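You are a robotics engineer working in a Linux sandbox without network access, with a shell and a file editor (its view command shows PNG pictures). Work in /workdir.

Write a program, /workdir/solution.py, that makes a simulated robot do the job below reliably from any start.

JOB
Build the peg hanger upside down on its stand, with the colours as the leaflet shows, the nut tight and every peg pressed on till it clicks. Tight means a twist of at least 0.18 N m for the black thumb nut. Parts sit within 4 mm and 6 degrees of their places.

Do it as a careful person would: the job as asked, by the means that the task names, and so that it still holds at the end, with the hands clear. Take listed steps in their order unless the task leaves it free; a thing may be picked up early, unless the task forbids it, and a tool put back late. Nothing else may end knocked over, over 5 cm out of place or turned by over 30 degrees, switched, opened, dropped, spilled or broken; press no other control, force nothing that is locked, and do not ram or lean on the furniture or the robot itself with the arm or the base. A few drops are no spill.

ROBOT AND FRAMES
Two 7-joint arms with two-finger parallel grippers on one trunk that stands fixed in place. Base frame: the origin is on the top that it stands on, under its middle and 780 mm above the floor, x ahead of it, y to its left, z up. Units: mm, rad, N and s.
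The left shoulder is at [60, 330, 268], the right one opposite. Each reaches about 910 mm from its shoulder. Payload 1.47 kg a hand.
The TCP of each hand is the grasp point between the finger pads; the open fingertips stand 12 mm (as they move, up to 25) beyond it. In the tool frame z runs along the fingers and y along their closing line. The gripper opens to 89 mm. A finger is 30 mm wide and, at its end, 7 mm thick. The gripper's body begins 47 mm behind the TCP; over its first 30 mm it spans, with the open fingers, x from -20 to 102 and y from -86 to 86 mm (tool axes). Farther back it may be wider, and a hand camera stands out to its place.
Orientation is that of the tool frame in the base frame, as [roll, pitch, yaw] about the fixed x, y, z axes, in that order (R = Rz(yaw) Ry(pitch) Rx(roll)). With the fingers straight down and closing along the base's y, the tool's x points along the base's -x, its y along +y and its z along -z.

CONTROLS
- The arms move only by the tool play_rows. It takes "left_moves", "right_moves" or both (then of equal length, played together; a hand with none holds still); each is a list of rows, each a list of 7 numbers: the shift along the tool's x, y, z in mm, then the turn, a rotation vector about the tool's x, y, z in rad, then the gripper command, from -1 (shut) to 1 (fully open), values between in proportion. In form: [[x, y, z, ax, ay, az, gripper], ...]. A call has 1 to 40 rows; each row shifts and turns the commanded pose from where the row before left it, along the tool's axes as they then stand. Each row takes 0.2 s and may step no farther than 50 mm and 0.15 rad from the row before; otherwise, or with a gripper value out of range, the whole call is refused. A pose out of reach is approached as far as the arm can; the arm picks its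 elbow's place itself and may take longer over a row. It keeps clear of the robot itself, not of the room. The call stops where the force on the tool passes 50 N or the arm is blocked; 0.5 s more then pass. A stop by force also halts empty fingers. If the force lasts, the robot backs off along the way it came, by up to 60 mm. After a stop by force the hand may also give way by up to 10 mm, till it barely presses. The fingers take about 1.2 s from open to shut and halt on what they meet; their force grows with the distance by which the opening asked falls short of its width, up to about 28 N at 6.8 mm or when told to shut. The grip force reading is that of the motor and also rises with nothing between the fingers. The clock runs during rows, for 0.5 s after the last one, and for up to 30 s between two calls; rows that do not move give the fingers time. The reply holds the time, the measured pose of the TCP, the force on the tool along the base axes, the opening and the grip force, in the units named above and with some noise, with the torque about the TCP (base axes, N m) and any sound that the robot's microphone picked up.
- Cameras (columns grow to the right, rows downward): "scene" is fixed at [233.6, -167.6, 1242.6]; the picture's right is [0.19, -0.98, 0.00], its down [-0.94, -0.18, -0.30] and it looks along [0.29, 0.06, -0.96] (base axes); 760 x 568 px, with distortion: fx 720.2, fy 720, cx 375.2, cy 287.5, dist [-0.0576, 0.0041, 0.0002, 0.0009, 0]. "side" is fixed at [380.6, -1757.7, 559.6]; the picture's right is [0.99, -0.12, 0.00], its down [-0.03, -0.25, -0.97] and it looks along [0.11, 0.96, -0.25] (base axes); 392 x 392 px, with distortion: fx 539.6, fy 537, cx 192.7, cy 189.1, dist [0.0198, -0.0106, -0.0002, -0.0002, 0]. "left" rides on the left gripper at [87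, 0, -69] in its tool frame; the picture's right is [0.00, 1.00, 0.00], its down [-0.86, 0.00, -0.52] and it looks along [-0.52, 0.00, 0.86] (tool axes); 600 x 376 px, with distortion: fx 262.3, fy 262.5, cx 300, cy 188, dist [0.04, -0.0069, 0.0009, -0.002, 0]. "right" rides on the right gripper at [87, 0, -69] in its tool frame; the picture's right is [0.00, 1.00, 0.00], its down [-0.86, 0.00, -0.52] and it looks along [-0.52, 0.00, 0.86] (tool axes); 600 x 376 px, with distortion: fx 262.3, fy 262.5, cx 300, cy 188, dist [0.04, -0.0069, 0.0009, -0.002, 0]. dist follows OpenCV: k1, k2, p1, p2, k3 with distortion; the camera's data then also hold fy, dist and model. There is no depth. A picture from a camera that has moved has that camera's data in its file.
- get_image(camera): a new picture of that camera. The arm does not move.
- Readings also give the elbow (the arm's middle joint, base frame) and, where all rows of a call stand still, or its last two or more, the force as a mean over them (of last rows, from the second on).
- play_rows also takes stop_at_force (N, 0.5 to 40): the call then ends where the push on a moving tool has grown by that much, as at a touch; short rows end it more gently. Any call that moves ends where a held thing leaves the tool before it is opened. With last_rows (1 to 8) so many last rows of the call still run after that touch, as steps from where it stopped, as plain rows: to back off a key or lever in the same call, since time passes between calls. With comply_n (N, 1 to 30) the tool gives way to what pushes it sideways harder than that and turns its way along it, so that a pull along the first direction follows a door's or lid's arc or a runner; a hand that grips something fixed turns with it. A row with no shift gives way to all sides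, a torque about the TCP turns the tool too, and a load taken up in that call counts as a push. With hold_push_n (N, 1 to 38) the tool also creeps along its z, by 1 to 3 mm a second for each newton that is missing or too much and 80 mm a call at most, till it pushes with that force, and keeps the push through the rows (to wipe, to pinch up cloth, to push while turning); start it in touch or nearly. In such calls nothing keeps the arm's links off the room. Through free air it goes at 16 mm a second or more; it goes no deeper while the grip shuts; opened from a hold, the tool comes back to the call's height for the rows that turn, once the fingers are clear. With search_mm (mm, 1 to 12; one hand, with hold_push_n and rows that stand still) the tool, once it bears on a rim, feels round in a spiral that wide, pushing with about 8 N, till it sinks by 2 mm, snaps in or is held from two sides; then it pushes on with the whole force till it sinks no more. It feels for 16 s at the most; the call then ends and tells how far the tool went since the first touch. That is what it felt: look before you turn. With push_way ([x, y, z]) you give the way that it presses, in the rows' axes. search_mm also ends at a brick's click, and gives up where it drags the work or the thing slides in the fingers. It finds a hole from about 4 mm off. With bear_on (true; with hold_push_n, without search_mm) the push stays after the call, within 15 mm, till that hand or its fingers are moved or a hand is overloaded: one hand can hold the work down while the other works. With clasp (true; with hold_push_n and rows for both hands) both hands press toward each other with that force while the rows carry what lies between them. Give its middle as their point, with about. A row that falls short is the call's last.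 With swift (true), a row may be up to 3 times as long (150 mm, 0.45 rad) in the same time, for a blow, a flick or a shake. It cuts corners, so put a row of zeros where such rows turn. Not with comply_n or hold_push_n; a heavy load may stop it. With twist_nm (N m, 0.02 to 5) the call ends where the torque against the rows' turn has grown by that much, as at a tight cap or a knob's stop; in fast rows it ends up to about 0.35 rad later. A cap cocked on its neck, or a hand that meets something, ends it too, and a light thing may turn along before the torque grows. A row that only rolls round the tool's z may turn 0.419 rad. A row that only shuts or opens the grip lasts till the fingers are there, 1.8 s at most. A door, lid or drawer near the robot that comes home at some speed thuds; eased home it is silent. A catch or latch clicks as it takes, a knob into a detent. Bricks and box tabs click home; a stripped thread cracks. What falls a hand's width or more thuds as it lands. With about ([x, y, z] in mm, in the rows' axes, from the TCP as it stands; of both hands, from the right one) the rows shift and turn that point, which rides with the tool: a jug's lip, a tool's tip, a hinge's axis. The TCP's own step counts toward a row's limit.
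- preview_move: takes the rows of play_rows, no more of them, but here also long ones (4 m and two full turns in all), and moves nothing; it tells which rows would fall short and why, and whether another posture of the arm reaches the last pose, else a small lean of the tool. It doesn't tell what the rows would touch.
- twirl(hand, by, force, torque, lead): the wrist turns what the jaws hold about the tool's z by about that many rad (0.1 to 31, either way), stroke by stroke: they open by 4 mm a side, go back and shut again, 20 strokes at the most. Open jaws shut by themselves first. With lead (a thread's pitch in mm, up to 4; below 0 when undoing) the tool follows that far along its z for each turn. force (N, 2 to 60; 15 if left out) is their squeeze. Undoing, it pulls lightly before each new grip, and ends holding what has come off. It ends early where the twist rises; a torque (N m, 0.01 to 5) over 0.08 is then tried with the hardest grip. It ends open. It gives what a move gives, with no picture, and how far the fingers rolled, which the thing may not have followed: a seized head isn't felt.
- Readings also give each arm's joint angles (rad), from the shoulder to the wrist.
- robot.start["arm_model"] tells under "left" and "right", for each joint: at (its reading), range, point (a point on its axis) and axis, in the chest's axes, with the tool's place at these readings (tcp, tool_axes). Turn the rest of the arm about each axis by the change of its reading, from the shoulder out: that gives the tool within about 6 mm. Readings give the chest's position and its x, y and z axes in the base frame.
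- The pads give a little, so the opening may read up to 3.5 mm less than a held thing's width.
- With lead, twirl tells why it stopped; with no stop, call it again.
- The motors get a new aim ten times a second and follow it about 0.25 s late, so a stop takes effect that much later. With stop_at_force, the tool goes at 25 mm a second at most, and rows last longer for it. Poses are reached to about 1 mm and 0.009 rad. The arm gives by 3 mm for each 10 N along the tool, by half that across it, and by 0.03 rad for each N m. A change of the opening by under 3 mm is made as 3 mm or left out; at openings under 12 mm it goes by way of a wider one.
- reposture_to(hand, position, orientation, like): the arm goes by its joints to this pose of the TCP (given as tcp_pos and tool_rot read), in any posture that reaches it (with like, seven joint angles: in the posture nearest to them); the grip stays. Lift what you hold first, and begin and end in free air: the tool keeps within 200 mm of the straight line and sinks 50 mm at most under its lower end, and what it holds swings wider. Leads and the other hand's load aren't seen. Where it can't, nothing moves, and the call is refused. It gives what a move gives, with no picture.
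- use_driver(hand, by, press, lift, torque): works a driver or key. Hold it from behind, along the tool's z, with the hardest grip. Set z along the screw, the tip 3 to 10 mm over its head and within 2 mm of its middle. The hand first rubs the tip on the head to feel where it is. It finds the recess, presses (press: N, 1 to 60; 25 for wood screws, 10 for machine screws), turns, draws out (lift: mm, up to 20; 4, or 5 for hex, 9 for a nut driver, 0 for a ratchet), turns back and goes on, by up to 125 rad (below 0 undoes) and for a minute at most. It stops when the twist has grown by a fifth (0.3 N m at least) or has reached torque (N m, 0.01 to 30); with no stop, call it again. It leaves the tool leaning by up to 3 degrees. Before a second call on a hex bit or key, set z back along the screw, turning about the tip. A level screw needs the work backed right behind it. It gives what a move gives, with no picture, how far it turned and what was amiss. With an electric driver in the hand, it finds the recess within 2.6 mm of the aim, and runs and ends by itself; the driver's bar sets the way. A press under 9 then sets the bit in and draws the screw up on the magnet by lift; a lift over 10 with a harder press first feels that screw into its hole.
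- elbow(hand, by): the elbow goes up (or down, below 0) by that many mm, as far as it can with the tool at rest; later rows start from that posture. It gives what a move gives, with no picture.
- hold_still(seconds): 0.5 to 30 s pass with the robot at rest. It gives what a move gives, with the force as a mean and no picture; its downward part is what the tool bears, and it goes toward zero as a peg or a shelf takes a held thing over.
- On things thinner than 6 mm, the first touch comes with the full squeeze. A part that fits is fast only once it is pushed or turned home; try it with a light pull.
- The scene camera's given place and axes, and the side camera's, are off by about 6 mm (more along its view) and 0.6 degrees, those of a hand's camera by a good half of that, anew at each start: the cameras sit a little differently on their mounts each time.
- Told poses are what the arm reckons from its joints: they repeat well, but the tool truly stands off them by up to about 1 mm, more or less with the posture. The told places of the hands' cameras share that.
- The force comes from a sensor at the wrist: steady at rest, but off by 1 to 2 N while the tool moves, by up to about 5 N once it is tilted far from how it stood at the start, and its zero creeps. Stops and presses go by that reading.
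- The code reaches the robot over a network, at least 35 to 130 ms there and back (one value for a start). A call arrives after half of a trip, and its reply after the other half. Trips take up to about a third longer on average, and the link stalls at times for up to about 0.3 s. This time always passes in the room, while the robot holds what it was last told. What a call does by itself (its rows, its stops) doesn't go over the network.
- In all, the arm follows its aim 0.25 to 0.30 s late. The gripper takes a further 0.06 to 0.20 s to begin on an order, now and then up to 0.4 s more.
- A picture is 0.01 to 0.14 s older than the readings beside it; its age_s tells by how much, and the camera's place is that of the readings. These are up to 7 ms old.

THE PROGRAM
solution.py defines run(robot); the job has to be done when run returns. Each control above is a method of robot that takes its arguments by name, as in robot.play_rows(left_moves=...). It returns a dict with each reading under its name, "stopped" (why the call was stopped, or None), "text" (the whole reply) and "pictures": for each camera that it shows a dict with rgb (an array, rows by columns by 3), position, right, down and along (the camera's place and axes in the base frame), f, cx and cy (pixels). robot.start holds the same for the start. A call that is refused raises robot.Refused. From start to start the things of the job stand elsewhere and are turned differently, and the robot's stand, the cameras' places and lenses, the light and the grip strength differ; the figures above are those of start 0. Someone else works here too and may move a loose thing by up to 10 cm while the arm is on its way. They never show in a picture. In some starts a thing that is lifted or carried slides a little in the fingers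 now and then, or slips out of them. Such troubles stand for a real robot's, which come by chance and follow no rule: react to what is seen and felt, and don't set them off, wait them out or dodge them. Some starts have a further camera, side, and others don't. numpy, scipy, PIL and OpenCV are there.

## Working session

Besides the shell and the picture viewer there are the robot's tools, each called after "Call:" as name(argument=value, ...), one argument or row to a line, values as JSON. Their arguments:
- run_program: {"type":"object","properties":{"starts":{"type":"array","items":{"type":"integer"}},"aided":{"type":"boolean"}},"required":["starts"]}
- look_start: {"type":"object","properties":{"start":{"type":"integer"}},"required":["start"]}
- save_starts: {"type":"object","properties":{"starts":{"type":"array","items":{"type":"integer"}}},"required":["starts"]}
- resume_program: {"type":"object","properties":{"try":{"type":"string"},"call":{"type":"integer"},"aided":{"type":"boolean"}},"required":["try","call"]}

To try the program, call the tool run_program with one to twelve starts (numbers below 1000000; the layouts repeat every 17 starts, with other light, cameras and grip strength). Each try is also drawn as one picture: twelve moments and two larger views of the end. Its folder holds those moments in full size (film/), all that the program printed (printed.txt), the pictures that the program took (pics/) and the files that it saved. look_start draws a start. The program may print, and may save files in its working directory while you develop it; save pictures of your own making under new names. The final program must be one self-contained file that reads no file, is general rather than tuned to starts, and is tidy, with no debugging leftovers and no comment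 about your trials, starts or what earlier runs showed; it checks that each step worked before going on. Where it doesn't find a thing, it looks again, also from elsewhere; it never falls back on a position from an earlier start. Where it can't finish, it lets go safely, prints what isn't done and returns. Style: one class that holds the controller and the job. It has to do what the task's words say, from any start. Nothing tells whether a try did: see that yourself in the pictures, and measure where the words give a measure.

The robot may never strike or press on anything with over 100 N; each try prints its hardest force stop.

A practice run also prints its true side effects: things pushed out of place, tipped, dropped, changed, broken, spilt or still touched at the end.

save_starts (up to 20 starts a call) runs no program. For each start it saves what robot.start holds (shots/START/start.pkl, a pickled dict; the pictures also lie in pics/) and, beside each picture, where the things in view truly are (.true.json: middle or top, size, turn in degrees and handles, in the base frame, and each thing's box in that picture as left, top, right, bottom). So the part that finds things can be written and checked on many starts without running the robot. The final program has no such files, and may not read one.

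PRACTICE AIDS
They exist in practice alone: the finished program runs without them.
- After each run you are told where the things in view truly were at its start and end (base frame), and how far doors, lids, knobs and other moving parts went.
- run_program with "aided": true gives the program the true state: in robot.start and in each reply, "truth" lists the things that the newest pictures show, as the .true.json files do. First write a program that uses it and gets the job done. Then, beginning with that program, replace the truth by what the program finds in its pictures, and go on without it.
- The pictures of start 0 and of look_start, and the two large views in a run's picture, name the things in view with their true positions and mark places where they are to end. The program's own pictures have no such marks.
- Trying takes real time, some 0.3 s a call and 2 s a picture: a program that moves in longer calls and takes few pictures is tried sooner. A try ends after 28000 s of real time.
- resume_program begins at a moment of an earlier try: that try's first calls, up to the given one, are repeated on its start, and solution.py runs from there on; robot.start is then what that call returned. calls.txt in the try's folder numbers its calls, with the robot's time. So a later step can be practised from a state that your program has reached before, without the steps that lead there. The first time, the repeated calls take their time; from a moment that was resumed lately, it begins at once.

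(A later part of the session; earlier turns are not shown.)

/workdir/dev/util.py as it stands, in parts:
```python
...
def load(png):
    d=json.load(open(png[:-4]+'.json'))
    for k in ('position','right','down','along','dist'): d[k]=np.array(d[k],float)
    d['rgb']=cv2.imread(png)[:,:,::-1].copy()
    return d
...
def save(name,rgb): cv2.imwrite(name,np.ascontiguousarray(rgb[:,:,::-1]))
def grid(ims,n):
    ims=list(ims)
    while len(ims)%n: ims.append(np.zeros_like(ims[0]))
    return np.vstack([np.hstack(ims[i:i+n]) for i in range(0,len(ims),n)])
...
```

```bash
cd /workdir; ls; ls dev runs | head -80; cat dev/util.py; cat dev/base.py
```

```text
dev
pics
runs
shots
solution.py
start0
dev:
ba.py
base.py
cams4.pkl
kin.py
p.sh
util.py
v1.py

runs:
002_start9
003_start0
004_start0
005_start0
006_start0
007_start0
008_start9
009_start9
010_start0
010_start1
010_start2
010_start3
010_start4
010_start5
010_start6
010_start7
010_start8
011_start10
011_start11
011_start12
011_start13
011_start14
011_start15
011_start16
011_start9
import json, pickle, glob, numpy as np, cv2
from scipy.spatial.transform import Rotation as Rot
def load(png):
    d=json.load(open(png[:-4]+'.json'))
    for k in ('position','right','down','along','dist'): d[k]=np.array(d[k],float)
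    d['rgb']=cv2.imread(png)[:,:,::-1].copy()
    return d
def RK(c):
    R=np.array([c['right'],c['down'],c['along']],float)
    u,_,vt=np.linalg.svd(R); R=u@vt
    K=np.array([[c['f'],0,c['cx']],[0,c['fy'],c['cy']],[0,0,1.]])
    return R,K
def proj(c,P):
    R,K=RK(c); P=np.asarray(P,float); sh=P.shape[:-1]
    q=(P.reshape(-1,3)-c['position'])@R.T
    x,y=q[:,0]/q[:,2],q[:,1]/q[:,2]; r2=x*x+y*y
    k1,k2,p1,p2,k3=c['dist']
    s=1+k1*r2+k2*r2*r2
    xd=x*s+2*p1*x*y+p2*(r2+2*x*x); yd=y*s+p1*(r2+2*y*y)+2*p2*x*y
    o=np.stack([K[0,0]*xd+K[0,2],K[1,1]*yd+K[1,2]],1)
    o[(q[:,2]<=0)|(r2>4)]=-1e4
    return o.reshape(sh+(2,))
def ray(c,uv):
    R,K=RK(c)
    n=cv2.undistortPoints(np.array(uv,float).reshape(-1,1,2),K,np.array(c['dist'],float)).reshape(-1,2)
    d=np.c_[n,np.ones(len(n))]@R
    return d/np.linalg.norm(d,axis=1)[:,None]
def onz(c,uv,z):
    d=ray(c,uv); return c['position']+d*((z-c['position'][2])/d[:,2])[:,None]
def tri(obs):
    A=np.zeros((3,3));b=np.zeros(3)
    for c,uv in obs:
        d=ray(c,uv)[0];M=np.eye(3)-np.outer(d,d);A+=M;b+=M@c['position']
    return np.linalg.solve(A,b)
def ortho(c,x0,x1,y0,y1,z,s):
    xs=np.arange(x0,x1,1/s);ys=np.arange(y1,y0,-1/s)
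    X,Y=np.meshgrid(xs,ys);uv=proj(c,np.stack([X,Y,np.full_like(X,z)],-1)).astype(np.float32)
    return cv2.remap(c['rgb'],uv[...,0],uv[...,1],cv2.INTER_CUBIC)
def save(name,rgb): cv2.imwrite(name,np.ascontiguousarray(rgb[:,:,::-1]))
def grid(ims,n):
    ims=list(ims)
    while len(ims)%n: ims.append(np.zeros_like(ims[0]))
    return np.vstack([np.hstack(ims[i:i+n]) for i in range(0,len(ims),n)])
def planeview(c,o,ex,ey,r0,r1,s,step=10):
    """picture warped onto the plane o+a*ex+b*ey, a in r0, b in r1 (b up), with a grid"""
    a=np.arange(r0[0],r0[1],1/s);b=np.arange(r1[1],r1[0],-1/s);A,Bm=np.meshgrid(a,b)
    uv=proj(c,np.array(o,float)+A[...,None]*np.array(ex,float)+Bm[...,None]*np.array(ey,float)).astype(np.float32)
    im=cv2.remap(c['rgb'],uv[...,0],uv[...,1],cv2.INTER_CUBIC);ov=im.copy()
    if step:
        for v in range(int(np.ceil(r0[0]/step))*step,int(r0[1]),step):
            x=int(round((v-r0[0])*s));cv2.line(ov,(x,0),(x,im.shape[0]),(255,255,255),1);cv2.putText(im,str(v),(x+1,10),0,0.35,(255,0,0));cv2.putText(ov,str(v),(x+1,10),0,0.35,(255,0,0))
        for v in range(int(np.ceil(r1[0]/step))*step,int(r1[1]),step):
            y=int(round((r1[1]-v)*s));cv2.line(ov,(0,y),(im.shape[1],y),(255,255,255),1);cv2.putText(im,str(v),(1,y-1),0,0.35,(255,0,0));cv2.putText(ov,str(v),(1,y-1),0,0.35,(255,0,0))
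    return cv2.addWeighted(im,0.7,ov,0.3,0)
import numpy as np, pickle
from scipy.spatial.transform import Rotation as Rot
def att(yaw,tilt=0,toward=0):
    """degrees; the fingers point `tilt` off straight down toward azimuth `toward`"""
    a=np.radians(toward)
    return (Rot.from_rotvec(np.radians(tilt)*np.array([np.sin(a),-np.cos(a),0]))*Rot.from_euler('xyz',[np.pi,0,np.radians(yaw)])).as_matrix()
def split(R):
    z=R[:,2];ax=np.cross([0,0,-1.],z);s=np.linalg.norm(ax)
    tv=ax/s*np.arctan2(s,-z[2]) if s>1e-9 else np.zeros(3)
    x=Rot.from_rotvec(-tv).apply(R[:,0])
    return tv,np.arctan2(x[1],x[0])
class B:
    def __init__(s,robot):
        s.r=robot;s.st=robot.start;s.g={h:np.clip(s.st[h+'_grip_width']/44.5-1,-1,1) for h in('left','right')};s.log=[];s.cmd={}
    def pose(s,h): return np.array(s.st[h+'_tcp_pos']),Rot.from_euler('xyz',s.st[h+'_tool_rot']).as_matrix()
    def aim(s,h):
        c=s.cmd.get(h);m=s.pose(h)
        return c if c is not None and np.linalg.norm(c[0]-m[0])<3 else m
    def true(s,name): return [t for t in s.st['truth'] if name in t['name']]
    def extra(s): return ' | '.join(l for l in s.st['text'].split('\n') if not any(l.startswith(k) for k in('time','left_','right_','chest','right joints','left joints')))
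    def call(s,f,**k):
        s.st=getattr(s.r,f)(**k);return s.st
    def show(s,h,tag=''):
        t=s.st;print(tag,'t',t['time'],'p',t[h+'_tcp_pos'],'F',t[h+'_ft_force'],'w',t[h+'_grip_width'],t[h+'_grasp_force'],'j7',t[h+'_joint angles'][6],s.extra().replace('the force on the tool changed by as much as was asked; the commanded pose now lies on the row\'s line, as far along as the tool got','touch'))
    def go(s,h,p,R=None,step=40,hold=0,quiet=False,**k):
        p0,R0=s.aim(h);p=np.array(p,float);R=R0 if R is None else R
        sh=np.array([60,330 if h=='left' else -330])
        az0=np.arctan2(*(p0[:2]-sh)[::-1]);az1=np.arctan2(*(p[:2]-sh)[::-1])
        t0,y0=split(R0);t1,y1=split(R)
        w=lambda a,c:c+(a-c+np.pi)%(2*np.pi)-np.pi
        y0=w(y0,az0+(1 if h=='left' else -1)*s.st[h+'_joint angles'][6]);y1=w(y1,az1+(0.2 if h=='right' else 0))
        n=int(np.ceil(max(np.linalg.norm(p-p0)/step,(abs(y1-y0)+np.linalg.norm(t1-t0))/0.14,1)))
        rows=[];pp,Rp=p0,R0
        for i in range(1,n+1):
            u=i/n;pn=p0+u*(p-p0)
            Rn=(Rot.from_rotvec(t0+u*(t1-t0))*Rot.from_euler('xyz',[np.pi,0,y0+u*(y1-y0)])).as_matrix()
            rows.append([*(Rp.T@(pn-pp)),*Rot.from_matrix(Rp.T@Rn).as_rotvec(),s.g[h]]);pp,Rp=pn,Rn
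        rows+=[[0]*6+[s.g[h]]]*hold
        rows=[[float(v) for v in r] for r in rows]
        for i in range(0,len(rows),40):
            s.call('play_rows',**{h+'_moves':rows[i:i+40]},**k)
            if s.st['stopped']: break
        s.cmd[h]=None if s.st['stopped'] or 'hold_push_n' in k else (p,R)
        if not quiet: s.show(h,'go %s'%np.round(p,1).tolist())
    def grip(s,h,w):
        s.g[h]=float(np.clip(w/44.5-1,-1,1))
        s.call('play_rows',**{h+'_moves':[[0]*6+[s.g[h]]]});s.show(h,'grip %s'%w)
    def pic(s,c,tag=''):
        r=s.r.get_image(camera=c);P=r['pictures'][c]
        s.log.append({**s.st,**r,'cam':c,'tag':tag});s.last=r;s.st={**s.st,'truth':r.get('truth',[])};return P
    def cam_at(s,h,target,dist,R):
        """tool position which puts target on the camera's axis"""
        return np.array(target,float)-R@(np.array([87,0,-69.])+dist*np.array([-0.5175,0,0.8557]))
```

```bash
cd /workdir; cat dev/kin.py dev/ba.py; cat solution.py | sed -n '1,400p' | tail -80
```

```text
import numpy as np, pickle
from scipy.spatial.transform import Rotation as Rot
class Arm:
    def __init__(s,m,chest):
        s.q0=np.array(m['at']);s.rng=np.array(m['range']);s.pt=np.array(m['point'])+chest
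        s.ax=np.array(m['axis']);s.ax/=np.linalg.norm(s.ax,axis=1)[:,None]
        s.tcp=np.array(m['tcp'])+chest;s.R=np.array(m['tool_axes']).T
    def fk(s,q):
        R=np.eye(3);t=np.zeros(3);pts=[];axs=[]
        for i in range(7):
            pts.append(R@s.pt[i]+t);axs.append(R@s.ax[i])
            Ri=Rot.from_rotvec(s.ax[i]*(q[i]-s.q0[i])).as_matrix()
            t=t+R@(s.pt[i]-Ri@s.pt[i]);R=R@Ri
        return R@s.tcp+t,R@s.R,np.array(pts),np.array(axs)
    def ik(s,p,R,q,n=100):
        q=np.array(q,float)
        for _ in range(n):
            p1,R1,pts,axs=s.fk(q)
            e=np.r_[(p-p1)/300,Rot.from_matrix(R@R1.T).as_rotvec()]
            if np.linalg.norm(e)<1e-4: break
            J=np.r_[np.cross(axs,p1-pts).T/300,axs.T]
            dq=J.T@np.linalg.solve(J@J.T+1e-3*np.eye(6),e)
            q=np.clip(q+dq*min(1,0.3/np.abs(dq).max()),s.rng[:,0],s.rng[:,1])
        return q,np.linalg.norm(e[:3])*300,np.linalg.norm(e[3:])
import sys; sys.path.insert(0,'/workdir/dev')
from util import *
from scipy.optimize import least_squares
np.set_printoptions(precision=2,suppress=True,linewidth=150)
def corr(c,x):
    c=dict(c);R,_=RK(c)
    c['position']=c['position']+R.T@x[:3]
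    R2=Rot.from_rotvec(x[3:6]/100).as_matrix().T@R
    c['right'],c['down'],c['along']=R2
    if len(x)>6: c['f']=c['f']*(1+x[6]/100);c['fy']=c['fy']*(1+x[6]/100)
    return c
def calib(cams,n=6):
    sift=cv2.SIFT_create(contrastThreshold=0.015)
    mask=np.full((376,600),255,np.uint8);mask[225:,40:205]=0;mask[225:,380:560]=0
    F=[sift.detectAndCompute(cv2.resize(cv2.cvtColor(c['rgb'],cv2.COLOR_RGB2GRAY),None,fx=2,fy=2,interpolation=cv2.INTER_CUBIC),cv2.resize(mask,None,fx=2,fy=2)) for c in cams]
    M=[]
    for i in range(len(cams)):
        for j in range(i):
            if np.linalg.norm(cams[i]['position']-cams[j]['position'])<25: continue
            m=[a for a,b in cv2.BFMatcher().knnMatch(F[i][1],F[j][1],k=2) if a.distance<0.7*b.distance]
            if len(m)<3: continue
            M.append((i,j,(np.array([F[i][0][a.queryIdx].pt for a in m])-0.75)/2,(np.array([F[j][0][a.trainIdx].pt for a in m])-0.75)/2))
    def res(x):
        C=[corr(c,x) for c in cams];o=[]
        for i,j,a,b in M:
            da,db=ray(C[i],a),ray(C[j],b);t=C[j]['position']-C[i]['position'];t/=np.linalg.norm(t)
            na,nb=np.cross(t,da),np.cross(t,db)
            o.append(262*(na*db).sum(1)/np.sqrt((na**2).sum(1)+(nb**2).sum(1)))
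        return np.concatenate(o)
    x=np.zeros(n)
    for s in (4,1,0.4):
        r=least_squares(res,x,loss='cauchy',f_scale=s);x=r.x
    e=res(x);print(len(e),(abs(e)<1).sum(),np.median(abs(e)),np.median(abs(res(np.zeros(6)))),x)
    return x
if __name__=='__main__':
    L=pickle.load(open('/workdir/runs/004_start0/log.pkl','rb'))
    cams=[l['pictures']['right'] for l in L if l['cam']=='right']
    print({k:v for k,v in cams[0].items() if k!='rgb'})
    for l in L[:4]:
        c=l['pictures']['right'];R=Rot.from_euler('xyz',l['right_tool_rot']).as_matrix()
        print(R.T@(c['position']-l['right_tcp_pos']),R.T@c['along']*100,R.T@c['right']*100,l['right_tcp_pos'])
    calib(cams,7);calib(cams[:10]);calib(cams[10:]);x=calib(cams)
    pickle.dump([corr(c,x) for c in cams],open('/workdir/dev/cams4.pkl','wb'))
    print([t for l in L for t in l['truth'] if 'hub' in t['name']][:1])
import numpy as np, pickle
from scipy.spatial.transform import Rotation as Rot
def att(yaw,tilt=0,toward=0):
    """degrees; the fingers point `tilt` off straight down toward azimuth `toward`"""
    a=np.radians(toward)
    return (Rot.from_rotvec(np.radians(tilt)*np.array([np.sin(a),-np.cos(a),0]))*Rot.from_euler('xyz',[np.pi,0,np.radians(yaw)])).as_matrix()
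def split(R):
    z=R[:,2];ax=np.cross([0,0,-1.],z);s=np.linalg.norm(ax)
    tv=ax/s*np.arctan2(s,-z[2]) if s>1e-9 else np.zeros(3)
    x=Rot.from_rotvec(-tv).apply(R[:,0])
    return tv,np.arctan2(x[1],x[0])
class B:
    def __init__(s,robot):
        s.r=robot;s.st=robot.start;s.g={h:np.clip(s.st[h+'_grip_width']/44.5-1,-1,1) for h in('left','right')};s.log=[];s.cmd={}
    def pose(s,h): return np.array(s.st[h+'_tcp_pos']),Rot.from_euler('xyz',s.st[h+'_tool_rot']).as_matrix()
    def aim(s,h):
        c=s.cmd.get(h);m=s.pose(h)
        return c if c is not None and np.linalg.norm(c[0]-m[0])<3 else m
    def true(s,name): return [t for t in s.st['truth'] if name in t['name']]
    def extra(s): return ' | '.join(l for l in s.st['text'].split('\n') if not any(l.startswith(k) for k in('time','left_','right_','chest','right joints','left joints')))
    def call(s,f,**k):
        s.st=getattr(s.r,f)(**k);return s.st
    def show(s,h,tag=''):
        t=s.st;print(tag,'t',t['time'],'p',t[h+'_tcp_pos'],'F',t[h+'_ft_force'],'w',t[h+'_grip_width'],t[h+'_grasp_force'],'j7',t[h+'_joint angles'][6],s.extra().replace('the force on the tool changed by as much as was asked; the commanded pose now lies on the row\'s line, as far along as the tool got','touch'))
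    def go(s,h,p,R=None,step=40,hold=0,quiet=False,**k):
        p0,R0=s.aim(h);p=np.array(p,float);R=R0 if R is None else R
        sh=np.array([60,330 if h=='left' else -330])
        az0=np.arctan2(*(p0[:2]-sh)[::-1]);az1=np.arctan2(*(p[:2]-sh)[::-1])
        t0,y0=split(R0);t1,y1=split(R)
        w=lambda a,c:c+(a-c+np.pi)%(2*np.pi)-np.pi
        y0=w(y0,az0+(1 if h=='left' else -1)*s.st[h+'_joint angles'][6]);y1=w(y1,az1+(0.2 if h=='right' else 0))
        n=int(np.ceil(max(np.linalg.norm(p-p0)/step,(abs(y1-y0)+np.linalg.norm(t1-t0))/0.14,1)))
        rows=[];pp,Rp=p0,R0
        for i in range(1,n+1):
            u=i/n;pn=p0+u*(p-p0)
            Rn=(Rot.from_rotvec(t0+u*(t1-t0))*Rot.from_euler('xyz',[np.pi,0,y0+u*(y1-y0)])).as_matrix()
            rows.append([*(Rp.T@(pn-pp)),*Rot.from_matrix(Rp.T@Rn).as_rotvec(),s.g[h]]);pp,Rp=pn,Rn
        rows+=[[0]*6+[s.g[h]]]*hold
        rows=[[float(v) for v in r] for r in rows]
        for i in range(0,len(rows),40):
            s.call('play_rows',**{h+'_moves':rows[i:i+40]},**k)
            if s.st['stopped']: break
        s.cmd[h]=None if s.st['stopped'] or 'hold_push_n' in k else (p,R)
        if not quiet: s.show(h,'go %s'%np.round(p,1).tolist())
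    def grip(s,h,w):
        s.g[h]=float(np.clip(w/44.5-1,-1,1))
        s.call('play_rows',**{h+'_moves':[[0]*6+[s.g[h]]]});s.show(h,'grip %s'%w)
    def pic(s,c,tag=''):
        r=s.r.get_image(camera=c);P=r['pictures'][c]
        s.log.append({**s.st,**r,'cam':c,'tag':tag});s.last=r;s.st={**s.st,'truth':r.get('truth',[])};return P
    def cam_at(s,h,target,dist,R):
        """tool position which puts target on the camera's axis"""
        return np.array(target,float)-R@(np.array([87,0,-69.])+dist*np.array([-0.5175,0,0.8557]))
def run(robot):
    b=B(robot);h='right';H=np.array([490.4,-37.8,0]);U=np.array([1,1,0])/2**.5;V=np.array([-1,1,0])/2**.5
    def view(cam,R,tag):
        b.go(h,cam-R@[87,0,-69],R,hold=1,quiet=True);b.pic(h,tag)
        if np.linalg.norm(b.pose(h)[0]-(cam-R@[87,0,-69]))>3: b.show(h,'SHORT '+tag)
    try:
        b.pic('scene','scene')
        for u,v,z,yaw,tilt in ((-200,-40,330,45,10),(-40,-60,330,45,10),(200,-20,310,45,25),(-30,0,250,45,30),(10,-50,215,45,0),(-10,70,215,135,0),(-110,20,320,135,15),(0,-70,215,-45,0),(60,-90,320,-45,15),(-70,0,215,-135,0),(-330,-60,330,-135,0)):
            view(H+u*U+v*V+[0,0,z],att(yaw,tilt,yaw),'survey')
        b.pic('scene','scene')
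        for t in b.true('arm')+b.true('disc')+b.true('nut'):
            c=np.array(t['centre']);yaw=t['yaw']+180 if 'arm' in t['name'] else 0
            az=np.degrees(np.arctan2(c[1]+330,c[0]-60))
            if abs((yaw-az+180)%360-180)>145: yaw+=180
            R=att(yaw);z=150 if np.hypot(*(c-H)[:2])<210 else 120
            p,R0=b.pose(h);b.go(h,[*p[:2],200],R0,quiet=True)
            view(np.array([*c[:2],z+69])+R[:,0]*50,R,t['name'])
        p,R0=b.pose(h);b.go(h,[*p[:2],200],R0,quiet=True)
        view(H+230*U-20*V+[0,0,220],att(45,25,45),'pegs')
        view(H+290*U-50*V+[0,0,200],att(45,35,45),'pegs')
        b.go(h,H+[0,0,220],att(0),quiet=True)
        R=att(-45,15,135)
        view(H+0*U+20*V+[0,0,250],R,'leaflet')
    finally:
        pickle.dump(b.log,open('log.pkl','wb'))
```

```bash
cd /workdir; mkdir -p pics; cat > dev/data.py <<'E'
import sys; sys.path.insert(0,'/workdir/dev')
from util import *
np.set_printoptions(precision=2,suppress=True,linewidth=170)
def log(k): return pickle.load(open('/workdir/runs/%s_start%d/log.pkl'%('010' if k<9 else '011',k),'rb'))
def start(k): return pickle.load(open('/workdir/shots/%d/start.pkl'%k,'rb'))
def pic(l):
    c=dict(l['pictures'][l['cam']])
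    for k in ('position','right','down','along','dist'): c[k]=np.array(c[k],float)
    return c
E
python - <<'E'
import sys; sys.path.insert(0,'dev')
from data import *
L=log(3)
print([(i,l['tag']) for i,l in enumerate(L)])
ims=[pic(l)['rgb'] for l in L if l['cam']=='right']
save('pics/c2_a.png',grid(ims[:12],3))
save('pics/c2_b.png',grid(ims[11:],3))
for t in L[0]['truth']: print(t)
E
```

```text
[(0, 'scene'), (1, 'survey'), (2, 'survey'), (3, 'survey'), (4, 'survey'), (5, 'survey'), (6, 'survey'), (7, 'survey'), (8, 'survey'), (9, 'survey'), (10, 'survey'), (11, 'survey'), (12, 'scene'), (13, 'grey hanger arm'), (14, 'grey hanger arm'), (15, 'grey hanger arm'), (16, 'grey hanger arm'), (17, 'green clamp disc'), (18, 'black thumb nut'), (19, 'pegs'), (20, 'pegs'), (21, 'leaflet')]
{'name': 'grey hanger arm', 'centre': [256.0, -149.0, 19.0], 'size': [135.0, 14.0, 20.0], 'yaw': 45.0, 'tilt': 0, 'foot_top_z': [9.0, 29.0]}
{'name': 'grey hanger arm', 'centre': [290.0, -196.0, 19.0], 'size': [135.0, 14.0, 20.0], 'yaw': -149.0, 'tilt': 0, 'foot_top_z': [9.0, 29.0]}
{'name': 'grey hanger arm', 'centre': [414.0, -355.0, 19.0], 'size': [135.0, 14.0, 20.0], 'yaw': -141.0, 'tilt': 0, 'foot_top_z': [9.0, 29.0]}
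{'name': 'grey hanger arm', 'centre': [468.0, -114.0, 19.0], 'size': [135.0, 14.0, 20.0], 'yaw': 149.0, 'tilt': 0, 'foot_top_z': [9.0, 29.0]}
{'name': 'green clamp disc', 'centre': [237.0, -328.0, 10.0], 'size': [56.0, 56.0, 8.0], 'yaw': -96.0, 'tilt': 12, 'foot_top_z': [-2.0, 22.0]}
{'name': 'black thumb nut', 'centre': [292.0, -272.0, 16.0], 'size': [28.0, 28.0, 13.0], 'yaw': 140.0, 'tilt': 0, 'foot_top_z': [9.0, 22.0]}
{'name': 'yellow swivel peg', 'centre': [689.0, 32.0, 39.0], 'size': [15.0, 13.0, 60.0], 'yaw': 45.0, 'tilt': 0, 'foot_top_z': [9.0, 69.0]}
{'name': 'yellow swivel peg', 'centre': [732.0, 74.0, 39.0], 'size': [15.0, 13.0, 60.0], 'yaw': 45.0, 'tilt': 0, 'foot_top_z': [9.0, 69.0]}
{'name': 'yellow swivel peg', 'centre': [774.0, 117.0, 39.0], 'size': [15.0, 13.0, 60.0], 'yaw': 45.0, 'tilt': 0, 'foot_top_z': [9.0, 69.0]}
{'name': 'yellow swivel peg', 'centre': [640.0, 82.0, 39.0], 'size': [15.0, 13.0, 60.0], 'yaw': 45.0, 'tilt': 0, 'foot_top_z': [9.0, 69.0]}
{'name': 'blue swivel peg', 'centre': [682.0, 124.0, 39.0], 'size': [15.0, 13.0, 60.0], 'yaw': 45.0, 'tilt': 0, 'foot_top_z': [9.0, 69.0]}
{'name': 'blue swivel peg', 'centre': [725.0, 166.0, 39.0], 'size': [15.0, 13.0, 60.0], 'yaw': 43.0, 'tilt': 0, 'foot_top_z': [9.0, 69.0]}
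{'name': 'blue swivel peg', 'centre': [590.0, 132.0, 39.0], 'size': [15.0, 13.0, 60.0], 'yaw': 45.0, 'tilt': 0, 'foot_top_z': [9.0, 69.0]}
{'name': 'blue swivel peg', 'centre': [633.0, 174.0, 39.0], 'size': [15.0, 13.0, 60.0], 'yaw': 45.0, 'tilt': 0, 'foot_top_z': [9.0, 69.0]}
{'name': 'red swivel peg', 'centre': [676.0, 216.0, 39.0], 'size': [15.0, 13.0, 60.0], 'yaw': 45.0, 'tilt': 0, 'foot_top_z': [9.0, 69.0]}
{'name': 'leaflet', 'centre': [334.0, 101.0, 138.0], 'size': [420.0, 193.0, 265.0], 'yaw': 47.0, 'tilt': 3, 'foot_top_z': [0.0, 276.0]}
```

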